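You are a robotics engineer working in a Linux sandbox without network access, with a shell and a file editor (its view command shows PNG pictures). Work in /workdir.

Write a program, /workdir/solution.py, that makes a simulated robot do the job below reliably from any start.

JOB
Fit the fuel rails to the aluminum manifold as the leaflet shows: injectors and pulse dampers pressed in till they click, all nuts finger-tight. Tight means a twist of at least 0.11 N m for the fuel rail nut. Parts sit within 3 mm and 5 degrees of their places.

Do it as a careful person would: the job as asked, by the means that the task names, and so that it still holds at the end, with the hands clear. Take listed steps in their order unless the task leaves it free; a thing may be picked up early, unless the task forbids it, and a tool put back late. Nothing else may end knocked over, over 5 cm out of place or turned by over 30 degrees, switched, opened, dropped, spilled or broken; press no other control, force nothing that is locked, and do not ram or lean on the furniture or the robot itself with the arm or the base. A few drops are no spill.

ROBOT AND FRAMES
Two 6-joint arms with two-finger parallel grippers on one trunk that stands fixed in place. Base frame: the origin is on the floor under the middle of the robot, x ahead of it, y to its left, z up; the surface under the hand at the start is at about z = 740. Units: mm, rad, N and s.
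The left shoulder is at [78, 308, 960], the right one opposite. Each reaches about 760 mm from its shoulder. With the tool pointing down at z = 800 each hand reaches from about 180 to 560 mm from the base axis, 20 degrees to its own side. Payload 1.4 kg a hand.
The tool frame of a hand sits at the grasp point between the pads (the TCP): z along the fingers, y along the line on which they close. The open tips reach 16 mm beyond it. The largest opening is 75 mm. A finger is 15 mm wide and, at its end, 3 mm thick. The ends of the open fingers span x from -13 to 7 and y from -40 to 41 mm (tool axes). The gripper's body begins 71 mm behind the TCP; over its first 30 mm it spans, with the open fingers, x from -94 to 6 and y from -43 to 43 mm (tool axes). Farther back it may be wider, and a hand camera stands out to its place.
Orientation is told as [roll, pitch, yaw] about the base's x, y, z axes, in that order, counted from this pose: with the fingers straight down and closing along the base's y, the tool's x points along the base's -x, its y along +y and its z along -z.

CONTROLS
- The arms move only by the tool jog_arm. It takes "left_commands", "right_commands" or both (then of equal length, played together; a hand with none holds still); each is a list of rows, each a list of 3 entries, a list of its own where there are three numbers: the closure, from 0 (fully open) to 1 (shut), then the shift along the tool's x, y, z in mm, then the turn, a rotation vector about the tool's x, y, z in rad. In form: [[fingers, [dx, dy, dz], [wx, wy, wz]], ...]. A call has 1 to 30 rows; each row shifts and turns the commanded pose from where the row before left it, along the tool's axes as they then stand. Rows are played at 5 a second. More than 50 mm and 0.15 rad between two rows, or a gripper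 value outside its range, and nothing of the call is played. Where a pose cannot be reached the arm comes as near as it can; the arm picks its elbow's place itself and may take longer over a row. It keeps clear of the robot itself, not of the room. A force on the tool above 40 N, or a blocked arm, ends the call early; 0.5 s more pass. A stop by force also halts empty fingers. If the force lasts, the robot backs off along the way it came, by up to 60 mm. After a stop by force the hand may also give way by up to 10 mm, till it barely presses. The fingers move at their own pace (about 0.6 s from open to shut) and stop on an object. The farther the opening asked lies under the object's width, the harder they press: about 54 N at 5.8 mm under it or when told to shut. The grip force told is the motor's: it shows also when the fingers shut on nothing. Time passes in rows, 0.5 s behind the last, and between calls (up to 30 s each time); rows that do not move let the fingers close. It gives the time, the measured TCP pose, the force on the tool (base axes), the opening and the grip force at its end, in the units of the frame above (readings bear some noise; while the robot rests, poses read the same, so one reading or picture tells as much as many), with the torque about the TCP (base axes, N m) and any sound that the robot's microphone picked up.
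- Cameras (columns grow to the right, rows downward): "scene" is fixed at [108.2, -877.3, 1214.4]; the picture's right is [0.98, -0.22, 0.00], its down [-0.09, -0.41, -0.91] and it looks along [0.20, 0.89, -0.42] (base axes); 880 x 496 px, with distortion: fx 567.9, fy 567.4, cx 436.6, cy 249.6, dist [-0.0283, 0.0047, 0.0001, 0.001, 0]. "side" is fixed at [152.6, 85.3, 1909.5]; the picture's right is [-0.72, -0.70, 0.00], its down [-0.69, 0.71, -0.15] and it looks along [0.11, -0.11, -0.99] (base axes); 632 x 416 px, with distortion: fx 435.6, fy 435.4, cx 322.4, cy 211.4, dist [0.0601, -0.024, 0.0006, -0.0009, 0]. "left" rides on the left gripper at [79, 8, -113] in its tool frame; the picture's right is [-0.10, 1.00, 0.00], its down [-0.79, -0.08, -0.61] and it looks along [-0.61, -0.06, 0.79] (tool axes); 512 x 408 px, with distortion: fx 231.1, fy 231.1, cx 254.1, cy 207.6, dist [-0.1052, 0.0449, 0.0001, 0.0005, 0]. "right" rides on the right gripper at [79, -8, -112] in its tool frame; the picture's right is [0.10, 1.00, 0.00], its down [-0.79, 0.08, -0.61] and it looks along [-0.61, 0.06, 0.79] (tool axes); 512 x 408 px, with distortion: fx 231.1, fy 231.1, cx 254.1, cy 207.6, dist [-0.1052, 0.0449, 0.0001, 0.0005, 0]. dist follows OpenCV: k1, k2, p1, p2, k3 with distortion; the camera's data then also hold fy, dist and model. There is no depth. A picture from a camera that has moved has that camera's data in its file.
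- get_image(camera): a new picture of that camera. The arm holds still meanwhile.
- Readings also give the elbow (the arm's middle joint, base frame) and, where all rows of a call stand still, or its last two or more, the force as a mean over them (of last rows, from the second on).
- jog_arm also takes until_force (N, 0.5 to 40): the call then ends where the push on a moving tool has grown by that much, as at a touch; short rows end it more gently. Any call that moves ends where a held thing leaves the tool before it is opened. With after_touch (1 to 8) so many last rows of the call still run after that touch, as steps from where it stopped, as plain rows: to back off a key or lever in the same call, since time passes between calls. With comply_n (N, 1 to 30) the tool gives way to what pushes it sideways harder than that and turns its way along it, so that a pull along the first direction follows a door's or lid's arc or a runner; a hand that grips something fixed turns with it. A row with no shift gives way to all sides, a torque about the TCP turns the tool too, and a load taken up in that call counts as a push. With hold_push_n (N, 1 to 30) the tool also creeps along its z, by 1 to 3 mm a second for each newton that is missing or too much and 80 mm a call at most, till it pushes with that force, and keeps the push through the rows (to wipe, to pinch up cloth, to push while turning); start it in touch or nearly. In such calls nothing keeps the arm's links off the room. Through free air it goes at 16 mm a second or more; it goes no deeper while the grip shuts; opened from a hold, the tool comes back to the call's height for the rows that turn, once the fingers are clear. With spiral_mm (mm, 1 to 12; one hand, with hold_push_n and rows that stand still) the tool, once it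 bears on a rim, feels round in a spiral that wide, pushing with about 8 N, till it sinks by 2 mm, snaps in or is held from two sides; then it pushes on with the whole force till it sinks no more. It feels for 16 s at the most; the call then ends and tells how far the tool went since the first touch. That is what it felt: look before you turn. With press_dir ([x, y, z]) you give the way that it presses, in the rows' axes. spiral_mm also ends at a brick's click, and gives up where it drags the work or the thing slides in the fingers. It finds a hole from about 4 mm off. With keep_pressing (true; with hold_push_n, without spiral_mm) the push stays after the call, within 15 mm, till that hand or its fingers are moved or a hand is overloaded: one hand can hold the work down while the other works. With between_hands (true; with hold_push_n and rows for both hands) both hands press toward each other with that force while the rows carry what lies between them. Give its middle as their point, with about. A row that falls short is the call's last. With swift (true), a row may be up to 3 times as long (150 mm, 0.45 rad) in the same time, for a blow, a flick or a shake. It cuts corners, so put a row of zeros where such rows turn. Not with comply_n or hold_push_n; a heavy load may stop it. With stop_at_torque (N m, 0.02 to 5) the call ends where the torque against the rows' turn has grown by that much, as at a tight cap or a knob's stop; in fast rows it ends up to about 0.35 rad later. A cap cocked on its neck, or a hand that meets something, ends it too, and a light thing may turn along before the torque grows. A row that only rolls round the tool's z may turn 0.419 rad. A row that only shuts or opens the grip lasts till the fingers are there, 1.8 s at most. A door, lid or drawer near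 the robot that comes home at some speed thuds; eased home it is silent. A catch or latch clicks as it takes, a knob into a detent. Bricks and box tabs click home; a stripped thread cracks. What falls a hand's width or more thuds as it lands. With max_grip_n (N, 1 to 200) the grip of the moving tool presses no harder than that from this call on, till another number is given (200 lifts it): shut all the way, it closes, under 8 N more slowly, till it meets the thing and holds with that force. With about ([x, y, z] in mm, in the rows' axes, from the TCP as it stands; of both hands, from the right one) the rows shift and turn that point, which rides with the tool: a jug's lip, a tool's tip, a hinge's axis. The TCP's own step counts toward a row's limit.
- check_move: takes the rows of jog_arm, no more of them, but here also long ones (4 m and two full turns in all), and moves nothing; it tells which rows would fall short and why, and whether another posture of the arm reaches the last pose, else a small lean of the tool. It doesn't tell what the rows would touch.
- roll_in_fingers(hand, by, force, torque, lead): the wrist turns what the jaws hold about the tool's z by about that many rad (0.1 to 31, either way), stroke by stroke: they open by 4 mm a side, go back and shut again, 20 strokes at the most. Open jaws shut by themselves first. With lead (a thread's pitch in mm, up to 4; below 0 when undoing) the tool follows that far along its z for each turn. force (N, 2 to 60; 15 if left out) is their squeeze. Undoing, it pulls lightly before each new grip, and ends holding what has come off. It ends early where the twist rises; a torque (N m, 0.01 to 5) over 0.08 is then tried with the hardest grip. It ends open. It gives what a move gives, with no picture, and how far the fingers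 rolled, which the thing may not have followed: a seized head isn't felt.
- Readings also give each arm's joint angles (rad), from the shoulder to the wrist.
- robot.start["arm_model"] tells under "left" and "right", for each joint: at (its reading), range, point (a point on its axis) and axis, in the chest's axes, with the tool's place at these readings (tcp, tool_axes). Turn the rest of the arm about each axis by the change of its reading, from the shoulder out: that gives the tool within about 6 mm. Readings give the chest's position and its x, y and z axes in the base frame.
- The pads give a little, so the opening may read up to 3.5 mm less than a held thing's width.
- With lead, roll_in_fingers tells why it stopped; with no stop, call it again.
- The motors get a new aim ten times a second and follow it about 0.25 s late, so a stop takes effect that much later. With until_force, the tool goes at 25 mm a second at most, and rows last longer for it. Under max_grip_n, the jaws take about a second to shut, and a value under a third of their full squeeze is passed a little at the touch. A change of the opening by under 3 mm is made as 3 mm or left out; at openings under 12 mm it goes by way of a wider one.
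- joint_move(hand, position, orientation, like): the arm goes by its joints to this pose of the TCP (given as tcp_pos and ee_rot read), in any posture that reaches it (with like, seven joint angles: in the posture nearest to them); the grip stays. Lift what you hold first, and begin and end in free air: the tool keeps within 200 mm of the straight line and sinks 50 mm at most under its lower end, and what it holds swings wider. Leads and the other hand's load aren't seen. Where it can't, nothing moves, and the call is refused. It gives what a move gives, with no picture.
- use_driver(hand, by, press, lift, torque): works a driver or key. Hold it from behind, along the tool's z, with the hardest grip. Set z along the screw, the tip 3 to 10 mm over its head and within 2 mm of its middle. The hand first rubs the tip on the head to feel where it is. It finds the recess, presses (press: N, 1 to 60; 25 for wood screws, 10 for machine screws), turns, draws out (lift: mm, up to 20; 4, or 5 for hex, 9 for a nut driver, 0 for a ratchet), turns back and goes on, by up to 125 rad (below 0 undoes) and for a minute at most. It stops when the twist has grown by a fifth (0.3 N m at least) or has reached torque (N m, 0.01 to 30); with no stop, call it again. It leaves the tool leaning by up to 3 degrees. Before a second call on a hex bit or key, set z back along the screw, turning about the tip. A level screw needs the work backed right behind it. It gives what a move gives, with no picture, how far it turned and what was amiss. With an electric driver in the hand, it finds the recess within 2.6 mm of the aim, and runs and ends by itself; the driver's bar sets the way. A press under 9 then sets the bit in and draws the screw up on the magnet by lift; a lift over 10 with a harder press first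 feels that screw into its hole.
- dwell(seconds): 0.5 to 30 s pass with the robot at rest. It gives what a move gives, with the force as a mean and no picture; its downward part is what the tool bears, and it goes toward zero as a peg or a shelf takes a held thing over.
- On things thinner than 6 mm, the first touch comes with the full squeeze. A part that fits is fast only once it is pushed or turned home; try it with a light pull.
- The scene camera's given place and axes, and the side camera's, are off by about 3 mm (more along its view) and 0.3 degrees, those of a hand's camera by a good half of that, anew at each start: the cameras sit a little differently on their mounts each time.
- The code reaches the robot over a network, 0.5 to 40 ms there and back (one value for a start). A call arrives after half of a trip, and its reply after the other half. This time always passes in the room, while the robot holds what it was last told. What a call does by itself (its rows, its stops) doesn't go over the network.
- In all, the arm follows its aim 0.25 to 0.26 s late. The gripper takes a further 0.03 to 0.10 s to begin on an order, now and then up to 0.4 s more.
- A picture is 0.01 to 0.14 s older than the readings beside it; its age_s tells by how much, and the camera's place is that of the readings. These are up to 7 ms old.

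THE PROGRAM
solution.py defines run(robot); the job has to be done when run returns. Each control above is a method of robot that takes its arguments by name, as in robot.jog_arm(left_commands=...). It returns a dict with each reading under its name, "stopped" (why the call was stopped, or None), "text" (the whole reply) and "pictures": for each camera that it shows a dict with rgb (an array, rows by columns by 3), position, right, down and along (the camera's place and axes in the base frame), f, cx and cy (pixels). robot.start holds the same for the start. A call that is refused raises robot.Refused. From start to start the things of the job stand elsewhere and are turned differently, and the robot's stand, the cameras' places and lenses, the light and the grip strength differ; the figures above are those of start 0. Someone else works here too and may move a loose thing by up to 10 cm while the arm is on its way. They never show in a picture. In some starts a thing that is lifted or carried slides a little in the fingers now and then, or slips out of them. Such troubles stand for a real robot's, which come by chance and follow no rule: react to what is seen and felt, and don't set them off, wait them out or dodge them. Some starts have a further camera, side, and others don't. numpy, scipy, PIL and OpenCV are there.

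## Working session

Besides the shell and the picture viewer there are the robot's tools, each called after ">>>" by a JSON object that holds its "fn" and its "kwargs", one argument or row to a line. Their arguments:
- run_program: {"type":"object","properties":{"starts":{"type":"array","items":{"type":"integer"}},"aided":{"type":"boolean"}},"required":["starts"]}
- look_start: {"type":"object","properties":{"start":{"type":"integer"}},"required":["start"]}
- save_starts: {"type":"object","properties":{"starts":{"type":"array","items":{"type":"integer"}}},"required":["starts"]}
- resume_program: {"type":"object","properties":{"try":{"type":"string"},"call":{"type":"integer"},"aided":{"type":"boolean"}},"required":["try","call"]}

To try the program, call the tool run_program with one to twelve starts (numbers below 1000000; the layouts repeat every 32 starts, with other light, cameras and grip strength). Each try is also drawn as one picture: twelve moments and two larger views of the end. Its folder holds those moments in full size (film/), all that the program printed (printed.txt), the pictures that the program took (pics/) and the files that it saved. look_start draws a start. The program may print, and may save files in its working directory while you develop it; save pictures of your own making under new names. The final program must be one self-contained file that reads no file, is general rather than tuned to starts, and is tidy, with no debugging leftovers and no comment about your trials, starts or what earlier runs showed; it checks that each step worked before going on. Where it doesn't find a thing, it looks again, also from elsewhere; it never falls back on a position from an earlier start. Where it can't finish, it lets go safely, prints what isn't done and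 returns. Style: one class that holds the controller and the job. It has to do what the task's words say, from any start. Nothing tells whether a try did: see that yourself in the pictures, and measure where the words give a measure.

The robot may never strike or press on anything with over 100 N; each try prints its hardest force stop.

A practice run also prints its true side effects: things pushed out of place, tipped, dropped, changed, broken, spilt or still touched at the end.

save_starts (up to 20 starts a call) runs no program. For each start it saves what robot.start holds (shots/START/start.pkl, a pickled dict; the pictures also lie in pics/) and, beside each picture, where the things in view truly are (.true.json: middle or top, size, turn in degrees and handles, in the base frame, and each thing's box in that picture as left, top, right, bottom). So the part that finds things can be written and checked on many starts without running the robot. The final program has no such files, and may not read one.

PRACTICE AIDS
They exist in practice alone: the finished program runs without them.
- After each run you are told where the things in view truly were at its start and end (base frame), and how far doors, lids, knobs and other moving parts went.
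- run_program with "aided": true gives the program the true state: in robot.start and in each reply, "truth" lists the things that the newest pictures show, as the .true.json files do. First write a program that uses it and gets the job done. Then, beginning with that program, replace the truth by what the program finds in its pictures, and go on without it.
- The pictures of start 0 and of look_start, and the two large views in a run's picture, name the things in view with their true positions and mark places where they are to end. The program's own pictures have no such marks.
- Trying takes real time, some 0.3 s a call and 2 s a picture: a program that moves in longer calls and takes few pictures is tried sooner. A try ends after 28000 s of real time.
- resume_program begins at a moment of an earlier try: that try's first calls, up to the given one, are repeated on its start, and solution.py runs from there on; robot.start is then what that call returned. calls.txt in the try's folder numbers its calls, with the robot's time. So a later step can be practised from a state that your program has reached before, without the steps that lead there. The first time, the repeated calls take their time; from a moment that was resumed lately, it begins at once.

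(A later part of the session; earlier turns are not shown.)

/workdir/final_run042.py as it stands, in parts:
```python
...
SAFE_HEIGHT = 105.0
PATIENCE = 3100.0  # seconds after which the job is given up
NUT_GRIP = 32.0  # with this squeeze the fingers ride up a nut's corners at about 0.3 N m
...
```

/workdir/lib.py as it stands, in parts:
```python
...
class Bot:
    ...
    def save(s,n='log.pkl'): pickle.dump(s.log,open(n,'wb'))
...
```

>>> {"fn": "run_program", "kwargs": {
  "starts": [56,57,58,59,60,61,62,63,64,65,66,67]
}}

```text
start 56: the program ran to its end; ended at 2879 s after 1417 calls; force stops 0; side effects: none; picture: runs/042_start56/film.png
truly, at the start (base frame, mm): rail spacer middle [245.0, 13.0, 758.0], turned 8.0 degrees; rail spacer middle [443.0, -190.0, 766.0], turned -90.0 degrees; rail spacer middle [243.0, -122.0, 758.0], turned 15.0 degrees; rail spacer middle [307.0, -312.0, 758.0], turned -25.0 degrees; fuel rail middle [268.0, 245.0, 761.0], turned -86.0 degrees; fuel rail middle [294.0, -40.0, 761.0], turned -90.0 degrees; fuel injector middle [593.0, 284.0, 749.0], turned 119.0 degrees; fuel injector middle [605.0, 473.0, 749.0], turned 110.0 degrees; fuel injector middle [376.0, 280.0, 749.0], turned 172.0 degrees; fuel injector middle [245.0, 457.0, 749.0], turned -161.0 degrees; fuel injector middle [521.0, 512.0, 749.0], turned 50.0 degrees; fuel injector middle [406.0, 515.0, 749.0], turned 17.0 degrees; fuel rail nut middle [562.0, -204.0, 745.0], turned -118.0 degrees; fuel rail nut middle [383.0, -174.0, 761.0], turned -77.0 degrees; fuel rail nut middle [565.0, -285.0, 745.0], turned 135.0 degrees; fuel rail nut middle [509.0, -70.0, 745.0], turned -55.0 degrees
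truly, at the end (base frame, mm): rail spacer middle [537.0, 144.0, 820.0], turned 126.0 degrees; rail spacer middle [356.0, 142.0, 820.0], turned 57.0 degrees; rail spacer middle [539.0, 55.0, 820.0], turned 147.0 degrees; rail spacer middle [358.0, 52.0, 820.0], turned -5.0 degrees; fuel rail middle [526.0, 102.0, 832.0], turned 91.0 degrees; fuel rail middle [370.0, 95.0, 832.0], turned -89.0 degrees; fuel injector middle [515.0, 4.0, 790.0], turned -90.0 degrees; fuel injector middle [380.0, 181.0, 790.0], turned -89.0 degrees; fuel injector middle [383.0, 1.0, 790.0], turned -89.0 degrees; fuel injector middle [514.0, 94.0, 790.0], turned -89.0 degrees; fuel injector middle [382.0, 91.0, 790.0], turned -90.0 degrees; fuel injector middle [512.0, 184.0, 790.0], turned -88.0 degrees; fuel rail nut middle [358.0, 52.0, 847.0], turned 122.0 degrees; fuel rail nut middle [538.0, 55.0, 847.0], turned -66.0 degrees; fuel rail nut middle [357.0, 142.0, 847.0], turned 158.0 degrees; fuel rail nut middle [537.0, 145.0, 847.0], turned -71.0 degrees

start 57: the program ran to its end; ended at 2621 s after 1295 calls; force stops 0; side effects: none; picture: runs/042_start57/film.png
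truly, at the start (base frame, mm): rail spacer middle [615.0, -375.0, 758.0], turned 89.0 degrees; rail spacer middle [251.0, -356.0, 758.0], turned -5.0 degrees; rail spacer middle [293.0, -226.0, 758.0], turned 96.0 degrees; rail spacer middle [588.0, -300.0, 758.0], turned -55.0 degrees; fuel rail middle [233.0, 82.0, 761.0], turned -88.0 degrees; fuel rail middle [202.0, -210.0, 761.0], turned -89.0 degrees; fuel injector middle [569.0, 270.0, 749.0], turned 77.0 degrees; fuel injector middle [553.0, 53.0, 749.0], turned -170.0 degrees; fuel injector middle [243.0, 319.0, 749.0], turned 115.0 degrees; fuel injector middle [575.0, 179.0, 749.0], turned 59.0 degrees; fuel injector middle [415.0, 126.0, 749.0], turned -160.0 degrees; fuel injector middle [635.0, 335.0, 749.0], turned -12.0 degrees; fuel rail nut middle [532.0, -122.0, 745.0], turned 116.0 degrees; fuel rail nut middle [333.0, -324.0, 761.0], turned -77.0 degrees; fuel rail nut middle [500.0, -332.0, 745.0], turned 127.0 degrees; fuel rail nut middle [352.0, -474.0, 745.0], turned 157.0 degrees
truly, at the end (base frame, mm): rail spacer middle [489.0, -7.0, 820.0], turned 175.0 degrees; rail spacer middle [309.0, -6.0, 820.0], turned -161.0 degrees; rail spacer middle [308.0, -95.0, 820.0], turned 69.0 degrees; rail spacer middle [489.0, -97.0, 820.0], turned -20.0 degrees; fuel rail middle [321.0, -52.0, 832.0], turned -90.0 degrees; fuel rail middle [477.0, -49.0, 832.0], turned 89.0 degrees; fuel injector middle [334.0, 34.0, 790.0], turned -90.0 degrees; fuel injector middle [464.0, -147.0, 790.0], turned -91.0 degrees; fuel injector middle [332.0, -146.0, 790.0], turned -91.0 degrees; fuel injector middle [333.0, -56.0, 790.0], turned -89.0 degrees; fuel injector middle [465.0, -57.0, 790.0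], turned -90.0 degrees; fuel injector middle [466.0, 33.0, 790.0], turned -89.0 degrees; fuel rail nut middle [489.0, -96.0, 847.0], turned -37.0 degrees; fuel rail nut middle [489.0, -6.0, 847.0], turned -53.0 degrees; fuel rail nut middle [309.0, -95.0, 847.0], turned -53.0 degrees; fuel rail nut middle [309.0, -5.0, 847.0], turned -52.0 degrees

start 58: the program ran to its end; ended at 3136 s after 1613 calls; force stops 0; side effects: none; picture: runs/042_start58/film.png
truly, at the start (base frame, mm): rail spacer middle [484.0, -359.0, 758.0], turned -74.0 degrees; rail spacer middle [290.0, -85.0, 758.0], turned -17.0 degrees; rail spacer middle [587.0, -144.0, 758.0], turned 49.0 degrees; rail spacer middle [536.0, -70.0, 758.0], turned 80.0 degrees; fuel rail middle [209.0, 236.0, 761.0], turned -91.0 degrees; fuel rail middle [208.0, -53.0, 761.0], turned -95.0 degrees; fuel injector middle [245.0, 415.0, 749.0], turned -7.0 degrees; fuel injector middle [355.0, 496.0, 749.0], turned 89.0 degrees; fuel injector middle [573.0, 416.0, 749.0], turned -106.0 degrees; fuel injector middle [567.0, 116.0, 749.0], turned -31.0 degrees; fuel injector middle [336.0, 277.0, 749.0], turned -111.0 degrees; fuel injector middle [552.0, 321.0, 749.0], turned -1.0 degrees; fuel rail nut middle [539.0, 31.0, 745.0], turned -142.0 degrees; fuel rail nut middle [333.0, -174.0, 761.0], turned -77.0 degrees; fuel rail nut middle [431.0, -283.0, 761.0], turned -86.0 degrees; fuel rail nut middle [357.0, -367.0, 745.0], turned -103.0 degrees
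truly, at the end (base frame, mm): rail spacer middle [487.0, 143.0, 820.0], turned 14.0 degrees; rail spacer middle [306.0, 53.0, 820.0], turned 140.0 degrees; rail spacer middle [486.0, 53.0, 820.0], turned 85.0 degrees; fuel rail middle [318.0, 96.0, 832.0], turned -90.0 degrees; fuel rail middle [474.0, 100.0, 832.0], turned 90.0 degrees; fuel injector middle [330.0, 2.0, 790.0], turned -90.0 degrees; fuel injector middle [330.0, 92.0, 790.0], turned -89.0 degrees; fuel injector middle [462.0, 92.0, 790.0], turned -90.0 degrees; fuel injector middle [462.0, 2.0, 790.0], turned -89.0 degrees; fuel injector middle [330.0, 182.0, 790.0], turned -90.0 degrees; fuel injector middle [463.0, 182.0, 790.0], turned -85.0 degrees; fuel rail nut middle [486.0, 53.0, 847.0], turned -139.0 degrees; fuel rail nut middle [486.0, 143.0, 847.0], turned -4.0 degrees; fuel rail nut middle [306.0, 53.0, 847.0], turned 21.0 degrees; fuel rail nut middle [306.0, 143.0, 847.0], turned 75.0 degrees; pulse damper middle [233.0, -292.0, 754.0], turned 64.0 degrees
Not done (time is up): 1 x damper

start 59: the program ran to its end; ended at 3381 s after 1739 calls; force stops 0; side effects: none; picture: runs/042_start59/film.png
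truly, at the start (base frame, mm): rail spacer middle [242.0, -311.0, 758.0], turned 113.0 degrees; rail spacer middle [353.0, -436.0, 758.0], turned -96.0 degrees; rail spacer middle [437.0, -486.0, 758.0], turned 18.0 degrees; rail spacer middle [634.0, -266.0, 758.0], turned -162.0 degrees; fuel rail middle [258.0, 274.0, 761.0], turned 106.0 degrees; fuel rail middle [249.0, -105.0, 761.0], turned -91.0 degrees; fuel injector middle [552.0, 363.0, 749.0], turned -167.0 degrees; fuel injector middle [604.0, 32.0, 749.0], turned 9.0 degrees; fuel injector middle [416.0, 192.0, 749.0], turned 40.0 degrees; fuel injector middle [369.0, 268.0, 780.0], turned -66.0 degrees; fuel injector middle [562.0, 281.0, 749.0], turned 44.0 degrees; fuel injector middle [588.0, 201.0, 749.0], turned 37.0 degrees; fuel rail nut middle [593.0, -388.0, 745.0], turned -173.0 degrees; fuel rail nut middle [384.0, -261.0, 761.0], turned -79.0 degrees; fuel rail nut middle [537.0, -262.0, 748.0], turned -91.0 degrees; fuel rail nut middle [484.0, -208.0, 761.0], turned 156.0 degrees
truly, at the end (base frame, mm): rail spacer middle [359.0, 44.0, 820.0], turned 78.0 degrees; rail spacer middle [358.0, -45.0, 820.0], turned 38.0 degrees; rail spacer middle [540.0, 43.0, 820.0], turned 51.0 degrees; rail spacer middle [539.0, -47.0, 820.0], turned -131.0 degrees; fuel rail middle [527.0, 0.0, 832.0], turned 89.0 degrees; fuel rail middle [371.0, -3.0, 832.0], turned -91.0 degrees; fuel injector middle [382.0, -97.0, 790.0], turned -90.0 degrees; fuel injector middle [516.0, 82.0, 790.0], turned -91.0 degrees; fuel injector middle [383.0, -7.0, 790.0], turned -91.0 degrees; fuel injector middle [514.0, -98.0, 790.0], turned -90.0 degrees; fuel injector middle [384.0, 83.0, 790.0], turned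 -91.0 degrees; fuel injector middle [515.0, -8.0, 790.0], turned -90.0 degrees; fuel rail nut middle [359.0, -46.0, 847.0], turned 110.0 degrees; fuel rail nut middle [540.0, 43.0, 847.0], turned 23.0 degrees; fuel rail nut middle [472.0, 81.0, 759.0], turned -84.0 degrees; fuel rail nut middle [539.0, -47.0, 847.0], turned 159.0 degrees
Not done (time is up): 1 x nut, 2 x damper

start 60: the program ran to its end; ended at 3026 s after 1475 calls; force stops 0; side effects: none; picture: runs/042_start60/film.png
truly, at the start (base frame, mm): rail spacer middle [447.0, -457.0, 758.0], turned 12.0 degrees; rail spacer middle [293.0, -7.0, 758.0], turned -80.0 degrees; rail spacer middle [292.0, -366.0, 758.0], turned 11.0 degrees; rail spacer middle [450.0, -131.0, 758.0], turned 149.0 degrees; fuel rail middle [296.0, 205.0, 761.0], turned -87.0 degrees; fuel rail middle [261.0, -190.0, 761.0], turned -81.0 degrees; fuel injector middle [541.0, 338.0, 749.0], turned 162.0 degrees; fuel injector middle [620.0, 40.0, 749.0], turned -69.0 degrees; fuel injector middle [256.0, 396.0, 749.0], turned -27.0 degrees; fuel injector middle [461.0, 485.0, 749.0], turned -8.0 degrees; fuel injector middle [658.0, 336.0, 749.0], turned 78.0 degrees; fuel injector middle [629.0, 218.0, 749.0], turned -24.0 degrees; fuel rail nut middle [227.0, -9.0, 745.0], turned -63.0 degrees; fuel rail nut middle [383.0, -224.0, 761.0], turned -77.0 degrees; fuel rail nut middle [592.0, -207.0, 745.0], turned 108.0 degrees; fuel rail nut middle [310.0, -293.0, 745.0], turned 117.0 degrees
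truly, at the end (base frame, mm): rail spacer middle [357.0, 9.0, 820.0], turned 65.0 degrees; rail spacer middle [541.0, 91.0, 820.0], turned -70.0 degrees; rail spacer middle [360.0, 98.0, 820.0], turned 34.0 degrees; rail spacer middle [538.0, 2.0, 820.0], turned 143.0 degrees; fuel rail middle [527.0, 50.0, 832.0], turned 88.0 degrees; fuel rail middle [371.0, 51.0, 832.0], turned -92.0 degrees; fuel injector middle [383.0, 47.0, 790.0], turned -92.0 degrees; fuel injector middle [511.0, -48.0, 790.0], turned -92.0 degrees; fuel injector middle [380.0, -43.0, 790.0], turned -91.0 degrees; fuel injector middle [518.0, 132.0, 790.0], turned -91.0 degrees; fuel injector middle [386.0, 137.0, 790.0], turned -92.0 degrees; fuel injector middle [515.0, 42.0, 790.0], turned -92.0 degrees; fuel rail nut middle [541.0, 92.0, 847.0], turned 50.0 degrees; fuel rail nut middle [537.0, 2.0, 847.0], turned 34.0 degrees; fuel rail nut middle [357.0, 9.0, 847.0], turned 115.0 degrees; fuel rail nut middle [361.0, 99.0, 847.0], turned -105.0 degrees

start 61: the program ran to its end; ended at 2883 s after 1423 calls; force stops 0; side effects: none; picture: runs/042_start61/film.png
truly, at the start (base frame, mm): rail spacer middle [319.0, -310.0, 758.0], turned 38.0 degrees; rail spacer middle [643.0, -367.0, 758.0], turned 128.0 degrees; rail spacer middle [407.0, -394.0, 758.0], turned -140.0 degrees; rail spacer middle [702.0, -80.0, 758.0], turned -45.0 degrees; fuel rail middle [296.0, 244.0, 761.0], turned 88.0 degrees; fuel rail middle [327.0, -123.0, 761.0], turned -96.0 degrees; fuel injector middle [553.0, 465.0, 749.0], turned 76.0 degrees; fuel injector middle [316.0, 437.0, 749.0], turned 142.0 degrees; fuel injector middle [675.0, 311.0, 749.0], turned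 -108.0 degrees; fuel injector middle [749.0, 246.0, 749.0], turned 38.0 degrees; fuel injector middle [447.0, 238.0, 749.0], turned -100.0 degrees; fuel injector middle [371.0, 298.0, 749.0], turned -44.0 degrees; fuel rail nut middle [330.0, 78.0, 745.0], turned -50.0 degrees; fuel rail nut middle [433.0, -224.0, 761.0], turned -77.0 degrees; fuel rail nut middle [462.0, -136.0, 745.0], turned 83.0 degrees; fuel rail nut middle [355.0, -318.0, 745.0], turned 133.0 degrees
truly, at the end (base frame, mm): rail spacer middle [590.0, 94.0, 820.0], turned 38.0 degrees; rail spacer middle [409.0, 5.0, 820.0], turned -169.0 degrees; rail spacer middle [409.0, 95.0, 820.0], turned -135.0 degrees; rail spacer middle [590.0, 5.0, 820.0], turned -2.0 degrees; fuel rail middle [578.0, 52.0, 832.0], turned 90.0 degrees; fuel rail middle [421.0, 48.0, 832.0], turned -90.0 degrees; fuel injector middle [433.0, 134.0, 790.0], turned -91.0 degrees; fuel injector middle [433.0, -46.0, 790.0], turned -90.0 degrees; fuel injector middle [565.0, 44.0, 790.0], turned -90.0 degrees; fuel injector middle [566.0, 134.0, 790.0], turned -90.0 degrees; fuel injector middle [433.0, 44.0, 790.0], turned -90.0 degrees; fuel injector middle [565.0, -46.0, 790.0], turned -90.0 degrees; fuel rail nut middle [589.0, 5.0, 847.0], turned 33.0 degrees; fuel rail nut middle [589.0, 95.0, 847.0], turned -3.0 degrees; fuel rail nut middle [409.0, 95.0, 847.0], turned -31.0 degrees; fuel rail nut middle [409.0, 5.0, 847.0], turned 122.0 degrees

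start 62: the program ran to its end; ended at 2747 s after 1348 calls; force stops 0; side effects: none; picture: runs/042_start62/film.png
truly, at the start (base frame, mm): rail spacer middle [565.0, -371.0, 758.0], turned -35.0 degrees; rail spacer middle [216.0, -467.0, 758.0], turned -133.0 degrees; rail spacer middle [596.0, -410.0, 758.0], turned 50.0 degrees; rail spacer middle [559.0, 6.0, 758.0], turned 179.0 degrees; fuel rail middle [206.0, 101.0, 761.0], turned -91.0 degrees; fuel rail middle [238.0, -192.0, 761.0], turned -90.0 degrees; fuel injector middle [577.0, 89.0, 749.0], turned -156.0 degrees; fuel injector middle [375.0, 389.0, 749.0], turned 107.0 degrees; fuel injector middle [414.0, 147.0, 749.0], turned 67.0 degrees; fuel injector middle [258.0, 333.0, 749.0], turned -44.0 degrees; fuel injector middle [499.0, 168.0, 749.0], turned 142.0 degrees; fuel injector middle [559.0, 317.0, 749.0], turned -111.0 degrees; fuel rail nut middle [460.0, -224.0, 745.0], turned 116.0 degrees; fuel rail nut middle [333.0, -324.0, 761.0], turned -77.0 degrees; fuel rail nut middle [423.0, -419.0, 761.0], turned -170.0 degrees; fuel rail nut middle [172.0, -274.0, 745.0], turned 60.0 degrees
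truly, at the end (base frame, mm): rail spacer middle [309.0, -95.0, 820.0], turned 56.0 degrees; rail spacer middle [310.0, -5.0, 820.0], turned 4.0 degrees; rail spacer middle [491.0, -6.0, 820.0], turned 94.0 degrees; rail spacer middle [490.0, -96.0, 820.0], turned 173.0 degrees; fuel rail middle [322.0, -52.0, 832.0], turned -90.0 degrees; fuel rail middle [478.0, -48.0, 832.0], turned 90.0 degrees; fuel injector middle [466.0, -146.0, 790.0], turned -90.0 degrees; fuel injector middle [466.0, -56.0, 790.0], turned -90.0 degrees; fuel injector middle [334.0, 34.0, 790.0], turned -91.0 degrees; fuel injector middle [334.0, -56.0, 790.0], turned -91.0 degrees; fuel injector middle [334.0, -146.0, 790.0], turned -90.0 degrees; fuel injector middle [466.0, 34.0, 790.0], turned -90.0 degrees; fuel rail nut middle [310.0, -95.0, 847.0], turned -110.0 degrees; fuel rail nut middle [490.0, -6.0, 847.0], turned -69.0 degrees; fuel rail nut middle [490.0, -96.0, 847.0], turned 33.0 degrees; fuel rail nut middle [310.0, -5.0, 847.0], turned -24.0 degrees

start 63: the program ran to its end; ended at 1362 s after 633 calls; force stops 0; side effects: none; picture: runs/042_start63/film.png
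truly, at the start (base frame, mm): rail spacer middle [711.0, -140.0, 758.0], turned 165.0 degrees; rail spacer middle [382.0, 171.0, 758.0], turned 151.0 degrees; rail spacer middle [611.0, -356.0, 758.0], turned 10.0 degrees; rail spacer middle [547.0, -82.0, 758.0], turned -70.0 degrees; fuel rail middle [351.0, 347.0, 761.0], turned -89.0 degrees; fuel rail middle [380.0, -53.0, 761.0], turned -90.0 degrees; fuel injector middle [518.0, 550.0, 749.0], turned 116.0 degrees; fuel injector middle [677.0, 177.0, 749.0], turned 148.0 degrees; fuel injector middle [676.0, 330.0, 749.0], turned -74.0 degrees; fuel injector middle [423.0, 492.0, 749.0], turned 43.0 degrees; fuel injector middle [454.0, 295.0, 749.0], turned 20.0 degrees; fuel injector middle [424.0, 373.0, 749.0], turned -24.0 degrees; fuel rail nut middle [323.0, 136.0, 745.0], turned 120.0 degrees; fuel rail nut middle [481.0, -195.0, 761.0], turned -72.0 degrees; fuel rail nut middle [474.0, -164.0, 761.0], turned -74.0 degrees; fuel rail nut middle [333.0, -4.0, 745.0], turned -156.0 degrees
truly, at the end (base frame, mm): rail spacer middle [711.0, -140.0, 758.0], turned 165.0 degrees; rail spacer middle [382.0, 171.0, 758.0], turned 151.0 degrees; rail spacer middle [611.0, -356.0, 758.0], turned 10.0 degrees; rail spacer middle [547.0, -82.0, 758.0], turned -70.0 degrees; fuel rail middle [351.0, 347.0, 761.0], turned -89.0 degrees; fuel rail middle [380.0, -53.0, 761.0], turned -90.0 degrees; fuel injector middle [484.0, 94.0, 790.0], turned -90.0 degrees; fuel injector middle [616.0, 4.0, 790.0], turned -90.0 degrees; fuel injector middle [484.0, 4.0, 790.0], turned -89.0 degrees; fuel injector middle [624.0, 49.0, 764.0], turned 54.0 degrees; fuel injector middle [615.0, 94.0, 790.0], turned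 -102.0 degrees; fuel injector middle [616.0, 184.0, 790.0], turned -89.0 degrees; fuel rail nut middle [323.0, 136.0, 745.0], turned 120.0 degrees; fuel rail nut middle [481.0, -195.0, 761.0], turned -72.0 degrees; fuel rail nut middle [474.0, -164.0, 761.0], turned -74.0 degrees; fuel rail nut middle [333.0, -4.0, 745.0], turned -156.0 degrees
Not done (no part is within reach): 1 x injector, 4 x spacer, 2 x rail, 4 x nut, 2 x damper

start 64: the program ran to its end; ended at 2502 s after 1232 calls; force stops 0; side effects: none; picture: runs/042_start64/film.png
truly, at the start (base frame, mm): rail spacer middle [225.0, -273.0, 758.0], turned 24.0 degrees; rail spacer middle [182.0, -139.0, 758.0], turned -68.0 degrees; rail spacer middle [273.0, -24.0, 758.0], turned 93.0 degrees; rail spacer middle [511.0, -248.0, 758.0], turned 125.0 degrees; fuel rail middle [210.0, 196.0, 761.0], turned -94.0 degrees; fuel rail middle [230.0, -103.0, 761.0], turned -90.0 degrees; fuel injector middle [480.0, 485.0, 749.0], turned -16.0 degrees; fuel injector middle [571.0, 298.0, 749.0], turned 160.0 degrees; fuel injector middle [303.0, 241.0, 749.0], turned 75.0 degrees; fuel injector middle [385.0, 305.0, 780.0], turned -90.0 degrees; fuel injector middle [278.0, 370.0, 749.0], turned -32.0 degrees; fuel injector middle [370.0, 472.0, 749.0], turned -8.0 degrees; fuel rail nut middle [280.0, -394.0, 745.0], turned -89.0 degrees; fuel rail nut middle [319.0, -246.0, 761.0], turned -76.0 degrees; fuel rail nut middle [314.0, -395.0, 745.0], turned -66.0 degrees; fuel rail nut middle [337.0, -125.0, 745.0], turned -96.0 degrees
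truly, at the end (base frame, mm): rail spacer middle [308.0, 5.0, 820.0], turned 36.0 degrees; rail spacer middle [308.0, 95.0, 820.0], turned -111.0 degrees; rail spacer middle [489.0, 95.0, 820.0], turned 64.0 degrees; rail spacer middle [489.0, 5.0, 820.0], turned -174.0 degrees; fuel rail middle [477.0, 52.0, 832.0], turned 90.0 degrees; fuel rail middle [321.0, 48.0, 832.0], turned -90.0 degrees; fuel injector middle [465.0, 44.0, 790.0], turned -90.0 degrees; fuel injector middle [333.0, 44.0, 790.0], turned -90.0 degrees; fuel injector middle [333.0, -46.0, 790.0], turned -90.0 degrees; fuel injector middle [465.0, -46.0, 790.0], turned -89.0 degrees; fuel injector middle [333.0, 134.0, 790.0], turned -90.0 degrees; fuel injector middle [465.0, 134.0, 790.0], turned -89.0 degrees; fuel rail nut middle [309.0, 95.0, 847.0], turned 107.0 degrees; fuel rail nut middle [489.0, 5.0, 847.0], turned -18.0 degrees; fuel rail nut middle [309.0, 5.0, 847.0], turned 41.0 degrees; fuel rail nut middle [489.0, 95.0, 847.0], turned 9.0 degrees

start 65: the program ran to its end; ended at 2531 s after 1255 calls; force stops 0; side effects: none; picture: runs/042_start65/film.png
truly, at the start (base frame, mm): rail spacer middle [370.0, -227.0, 758.0], turned 16.0 degrees; rail spacer middle [566.0, -190.0, 758.0], turned 12.0 degrees; rail spacer middle [256.0, -444.0, 758.0], turned -166.0 degrees; rail spacer middle [572.0, -369.0, 758.0], turned 170.0 degrees; fuel rail middle [197.0, 80.0, 761.0], turned -87.0 degrees; fuel rail middle [206.0, -225.0, 761.0], turned -92.0 degrees; fuel injector middle [563.0, 303.0, 749.0], turned -18.0 degrees; fuel injector middle [308.0, 145.0, 749.0], turned 29.0 degrees; fuel injector middle [422.0, 358.0, 749.0], turned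 -117.0 degrees; fuel injector middle [519.0, 196.0, 749.0], turned -37.0 degrees; fuel injector middle [227.0, 258.0, 749.0], turned -104.0 degrees; fuel injector middle [292.0, 387.0, 749.0], turned 74.0 degrees; fuel rail nut middle [474.0, -325.0, 761.0], turned 115.0 degrees; fuel rail nut middle [333.0, -324.0, 761.0], turned -77.0 degrees; fuel rail nut middle [431.0, -492.0, 745.0], turned 106.0 degrees; fuel rail nut middle [528.0, -330.0, 745.0], turned -21.0 degrees
truly, at the end (base frame, mm): rail spacer middle [310.0, -96.0, 820.0], turned 47.0 degrees; rail spacer middle [490.0, -96.0, 820.0], turned 35.0 degrees; rail spacer middle [309.0, -7.0, 820.0], turned 61.0 degrees; rail spacer middle [490.0, -6.0, 820.0], turned -177.0 degrees; fuel rail middle [322.0, -54.0, 832.0], turned -90.0 degrees; fuel rail middle [478.0, -49.0, 832.0], turned 90.0 degrees; fuel injector middle [466.0, -57.0, 790.0], turned -89.0 degrees; fuel injector middle [334.0, -57.0, 790.0], turned -89.0 degrees; fuel injector middle [466.0, -147.0, 790.0], turned -90.0 degrees; fuel injector middle [466.0, 33.0, 790.0], turned -89.0 degrees; fuel injector middle [334.0, 33.0, 790.0], turned -90.0 degrees; fuel injector middle [334.0, -147.0, 790.0], turned -89.0 degrees; fuel rail nut middle [490.0, -6.0, 847.0], turned 124.0 degrees; fuel rail nut middle [310.0, -96.0, 847.0], turned -4.0 degrees; fuel rail nut middle [490.0, -96.0, 847.0], turned 123.0 degrees; fuel rail nut middle [310.0, -6.0, 847.0], turned 79.0 degrees

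start 66: the program ran to its end; ended at 2523 s after 1241 calls; force stops 0; side effects: none; picture: runs/042_start66/film.png
truly, at the start (base frame, mm): rail spacer middle [397.0, -425.0, 758.0], turned -47.0 degrees; rail spacer middle [539.0, -190.0, 758.0], turned 56.0 degrees; rail spacer middle [527.0, -283.0, 758.0], turned 128.0 degrees; rail spacer middle [340.0, -381.0, 758.0], turned 48.0 degrees; fuel rail middle [233.0, 205.0, 761.0], turned -90.0 degrees; fuel rail middle [229.0, -103.0, 761.0], turned -93.0 degrees; fuel injector middle [654.0, 238.0, 749.0], turned -33.0 degrees; fuel injector middle [562.0, 248.0, 749.0], turned 49.0 degrees; fuel injector middle [221.0, 384.0, 749.0], turned -52.0 degrees; fuel injector middle [339.0, 467.0, 749.0], turned -89.0 degrees; fuel injector middle [513.0, 439.0, 749.0], turned -89.0 degrees; fuel injector middle [342.0, 235.0, 749.0], turned -84.0 degrees; fuel rail nut middle [423.0, -122.0, 745.0], turned 89.0 degrees; fuel rail nut middle [333.0, -224.0, 761.0], turned -77.0 degrees; fuel rail nut middle [505.0, -239.0, 745.0], turned -125.0 degrees; fuel rail nut middle [386.0, -130.0, 745.0], turned 137.0 degrees
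truly, at the end (base frame, mm): rail spacer middle [308.0, 6.0, 820.0], turned 16.0 degrees; rail spacer middle [489.0, 6.0, 820.0], turned 159.0 degrees; rail spacer middle [489.0, 96.0, 820.0], turned -141.0 degrees; rail spacer middle [309.0, 96.0, 820.0], turned 119.0 degrees; fuel rail middle [477.0, 53.0, 832.0], turned 90.0 degrees; fuel rail middle [321.0, 48.0, 832.0], turned -90.0 degrees; fuel injector middle [465.0, 45.0, 790.0], turned -91.0 degrees; fuel injector middle [465.0, 135.0, 790.0], turned -90.0 degrees; fuel injector middle [333.0, 135.0, 790.0], turned -89.0 degrees; fuel injector middle [333.0, -45.0, 790.0], turned -90.0 degrees; fuel injector middle [465.0, -45.0, 790.0], turned -90.0 degrees; fuel injector middle [333.0, 45.0, 790.0], turned -90.0 degrees; fuel rail nut middle [489.0, 96.0, 847.0], turned 109.0 degrees; fuel rail nut middle [489.0, 6.0, 847.0], turned -45.0 degrees; fuel rail nut middle [309.0, 6.0, 847.0], turned -53.0 degrees; fuel rail nut middle [309.0, 96.0, 847.0], turned 178.0 degrees

start 67: the program ran to its end; ended at 2590 s after 1234 calls; force stops 0; side effects: none; picture: runs/042_start67/film.png
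truly, at the start (base frame, mm): rail spacer middle [439.0, -451.0, 758.0], turned 118.0 degrees; rail spacer middle [571.0, -319.0, 758.0], turned 93.0 degrees; rail spacer middle [508.0, -299.0, 758.0], turned 141.0 degrees; rail spacer middle [250.0, -318.0, 758.0], turned 7.0 degrees; fuel rail middle [204.0, 352.0, 761.0], turned -92.0 degrees; fuel rail middle [226.0, -128.0, 761.0], turned -80.0 degrees; fuel injector middle [283.0, 380.0, 749.0], turned -129.0 degrees; fuel injector middle [491.0, 394.0, 749.0], turned -140.0 degrees; fuel injector middle [595.0, 253.0, 749.0], turned -170.0 degrees; fuel injector middle [592.0, 47.0, 749.0], turned 33.0 degrees; fuel injector middle [384.0, 397.0, 749.0], turned -123.0 degrees; fuel injector middle [224.0, 130.0, 749.0], turned -49.0 degrees; fuel rail nut middle [405.0, -414.0, 747.0], turned -89.0 degrees; fuel rail nut middle [333.0, -274.0, 761.0], turned -77.0 degrees; fuel rail nut middle [524.0, -415.0, 745.0], turned 171.0 degrees; fuel rail nut middle [475.0, -449.0, 745.0], turned 30.0 degrees
truly, at the end (base frame, mm): rail spacer middle [309.0, -45.0, 820.0], turned -166.0 degrees; rail spacer middle [490.0, -47.0, 820.0], turned 59.0 degrees; rail spacer middle [491.0, 43.0, 820.0], turned 146.0 degrees; rail spacer middle [310.0, 44.0, 820.0], turned -12.0 degrees; fuel rail middle [478.0, 1.0, 832.0], turned 89.0 degrees; fuel rail middle [322.0, -3.0, 832.0], turned -90.0 degrees; fuel injector middle [466.0, -7.0, 790.0], turned -89.0 degrees; fuel injector middle [333.0, -96.0, 790.0], turned -91.0 degrees; fuel injector middle [334.0, -6.0, 790.0], turned -90.0 degrees; fuel injector middle [467.0, 83.0, 790.0], turned -90.0 degrees; fuel injector middle [465.0, -97.0, 790.0], turned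 -90.0 degrees; fuel injector middle [335.0, 84.0, 790.0], turned -91.0 degrees; fuel rail nut middle [310.0, 45.0, 847.0], turned 61.0 degrees; fuel rail nut middle [490.0, -47.0, 847.0], turned 47.0 degrees; fuel rail nut middle [490.0, 43.0, 847.0], turned -157.0 degrees; fuel rail nut middle [310.0, -45.0, 847.0], turned -149.0 degrees
```

```bash
cd /workdir; for d in runs/042_start*; do echo "$d: $(cat $d/printed.txt | head -5)"; done
```

```text
runs/042_start56: 
runs/042_start57: 
runs/042_start58: Not done (time is up): 1 x damper
runs/042_start59: Not done (time is up): 1 x nut, 2 x damper
runs/042_start60: 
runs/042_start61: 
runs/042_start62: 
runs/042_start63: Not done (no part is within reach): 1 x injector, 4 x spacer, 2 x rail, 4 x nut, 2 x damper
runs/042_start64: 
runs/042_start65: 
runs/042_start66: 
runs/042_start67: 
```

```bash
cd /workdir; cmp solution.py final_run042.py && echo same; ls runs/042_start56 runs/042_start56/film; python3 -c "
from PIL import Image
print(Image.open('runs/042_start56/film.png').size)"
```

```text
same
runs/042_start56:
calls.txt
film
film.png
pics
printed.txt
solution.py

runs/042_start56/film:
00_0s.png
01_62s.png
02_121s.png
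03_267s.png
04_426s.png
05_674s.png
06_930s.png
07_1146s.png
08_1416s.png
09_1944s.png
10_2397s.png
11_2879s.png
(1280, 1000)
```

```bash
cd /workdir; sed -i 's/^PATIENCE = 3100.0/PATIENCE = 6000.0/' solution.py; python3 -m py_compile solution.py && diff solution.py final_run042.py; python3 - <<'E'
from PIL import Image,ImageDraw
import glob
S=[56,57,60,61,62,64,65,66,67]
M=Image.new('RGB',(3*640,3*440))
for i,s in enumerate(S):
    im=Image.open(sorted(glob.glob(f'runs/042_start{s}/film/11_*'))[0]).convert('RGB');w,h=im.size
    c=im.crop((int(w*.3),int(h*.15),int(w*.8),int(h*.76))).resize((640,440),Image.LANCZOS)
    ImageDraw.Draw(c).text((5,5),str(s),fill=(255,0,0));M.paste(c,(i%3*640,i//3*440))
M.save('v/end042.png');print(w,h)
E
```

```text
1273c1273
< PATIENCE = 6000.0  # seconds after which the job is given up
---
> PATIENCE = 3100.0  # seconds after which the job is given up
640 400
```

View /workdir/v/end042.png

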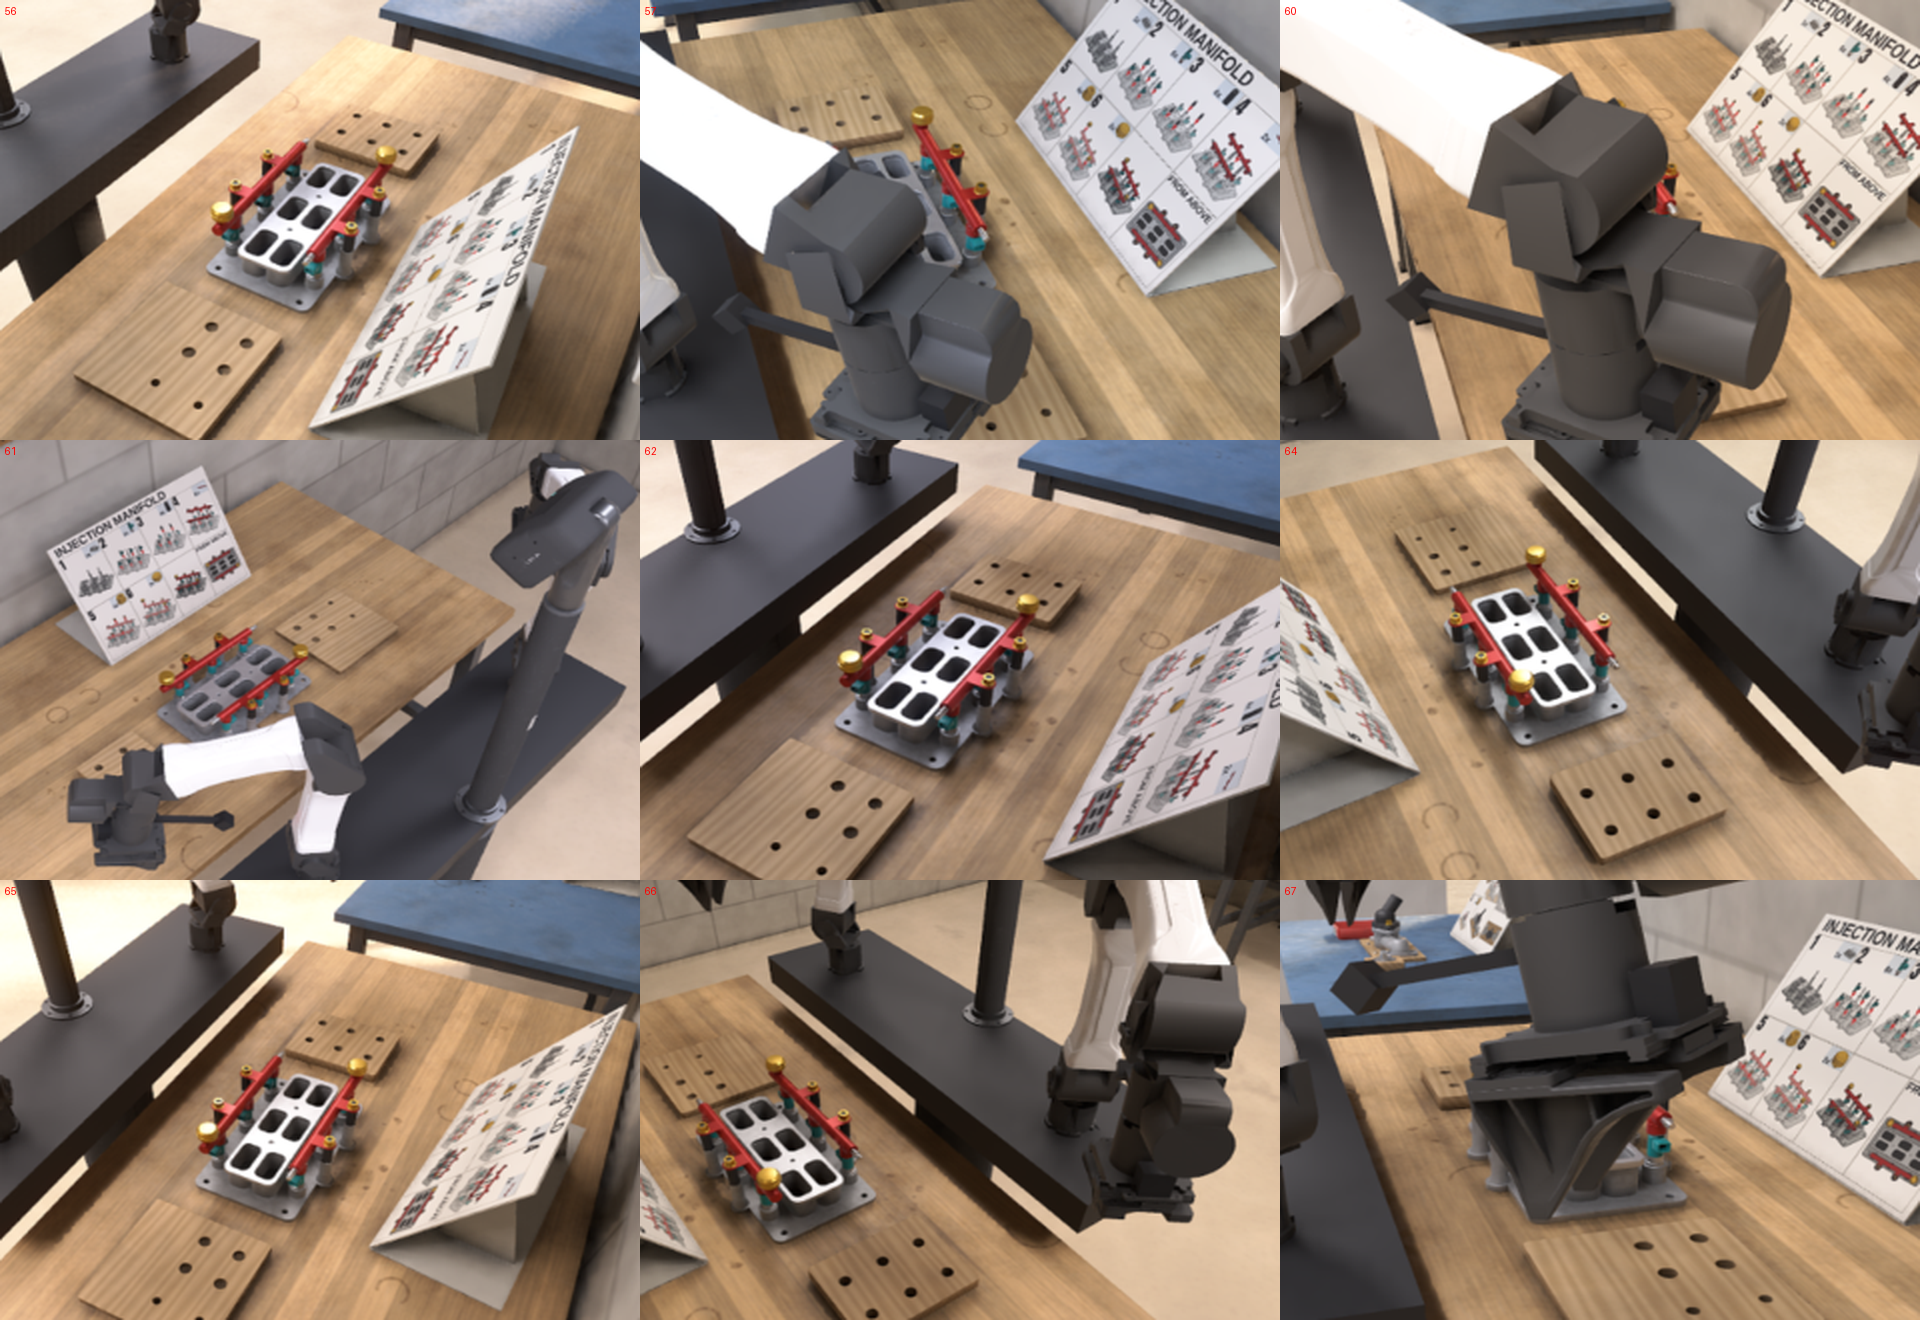

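```bash
cd /workdir; python3 - <<'E'
from PIL import Image
M=Image.new('RGB',(1280,1200))
for i,s in enumerate([57,60,67]): M.paste(Image.open(f'runs/042_start{s}/film.png').convert('RGB').crop((0,600,1280,1000)),(0,i*400))
M.save('v/end042b.png')
E
for s in 56 57 58 59 60 61 62 63 64 65 66 67; do echo $s click $(grep -ci click runs/042_start$s/calls.txt) thud $(grep -ci thud runs/042_start$s/calls.txt); done; tail -n 2 runs/042_start57/calls.txt | cut -c1-200
```

```text
56 click 0 thud 0
57 click 0 thud 0
58 click 0 thud 0
59 click 0 thud 0
60 click 0 thud 0
61 click 0 thud 0
62 click 0 thud 0
63 click 0 thud 0
64 click 0 thud 0
65 click 0 thud 0
66 click 0 thud 0
67 click 0 thud 0
1294 2615.2 s jog_arm
1295 2620.7 s jog_arm
```

View /workdir/v/end042b.png

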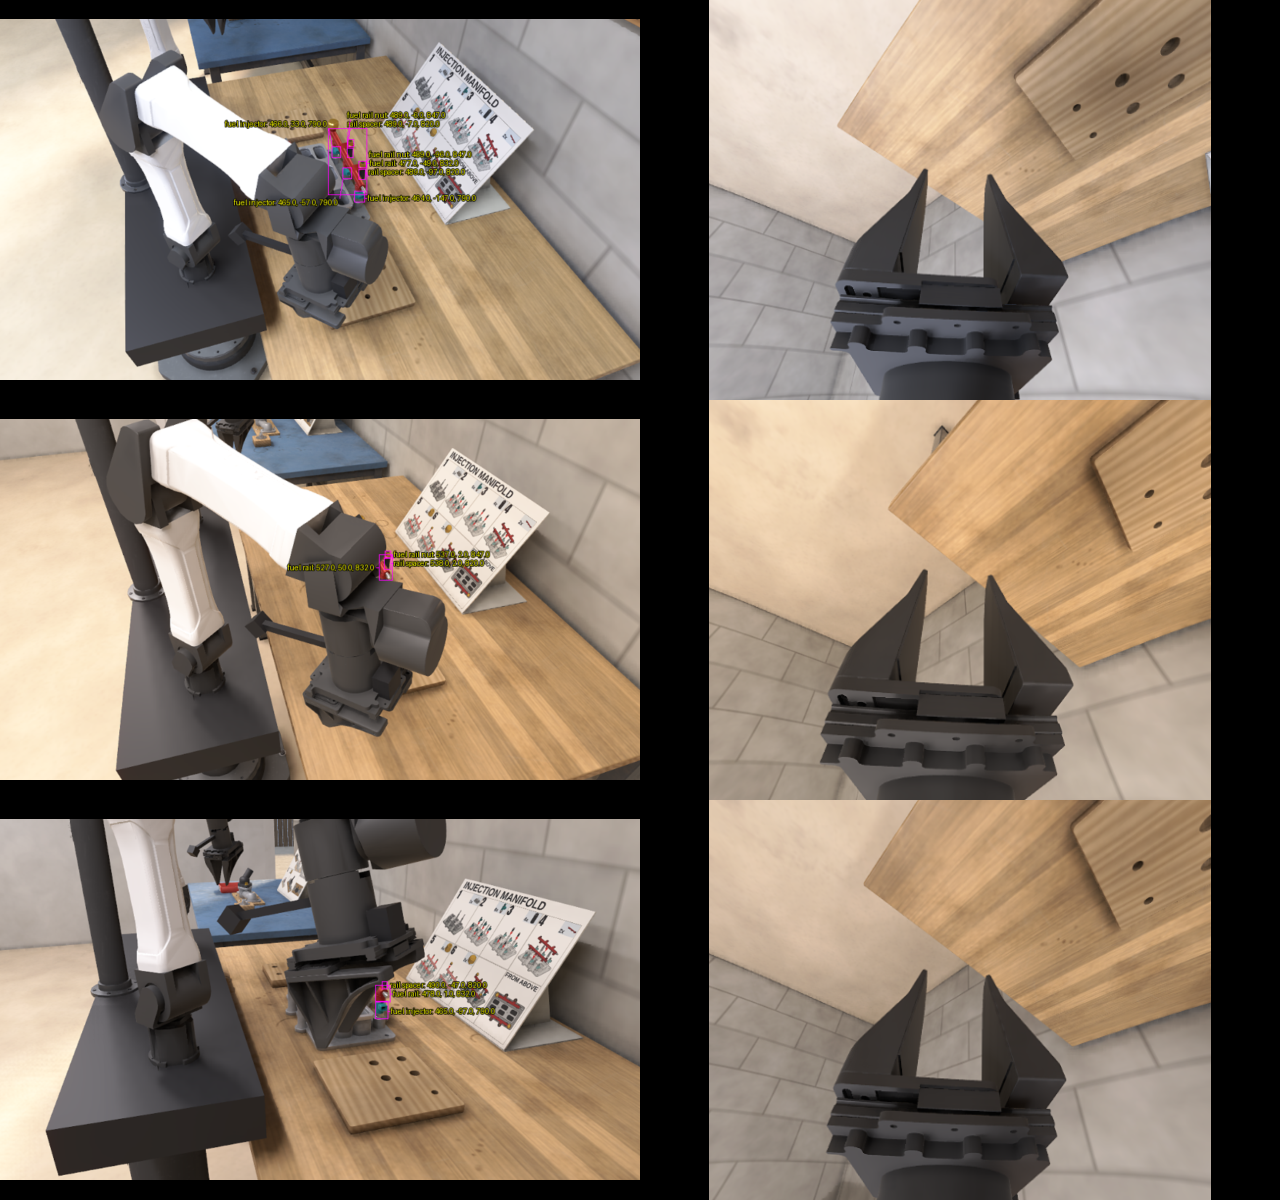

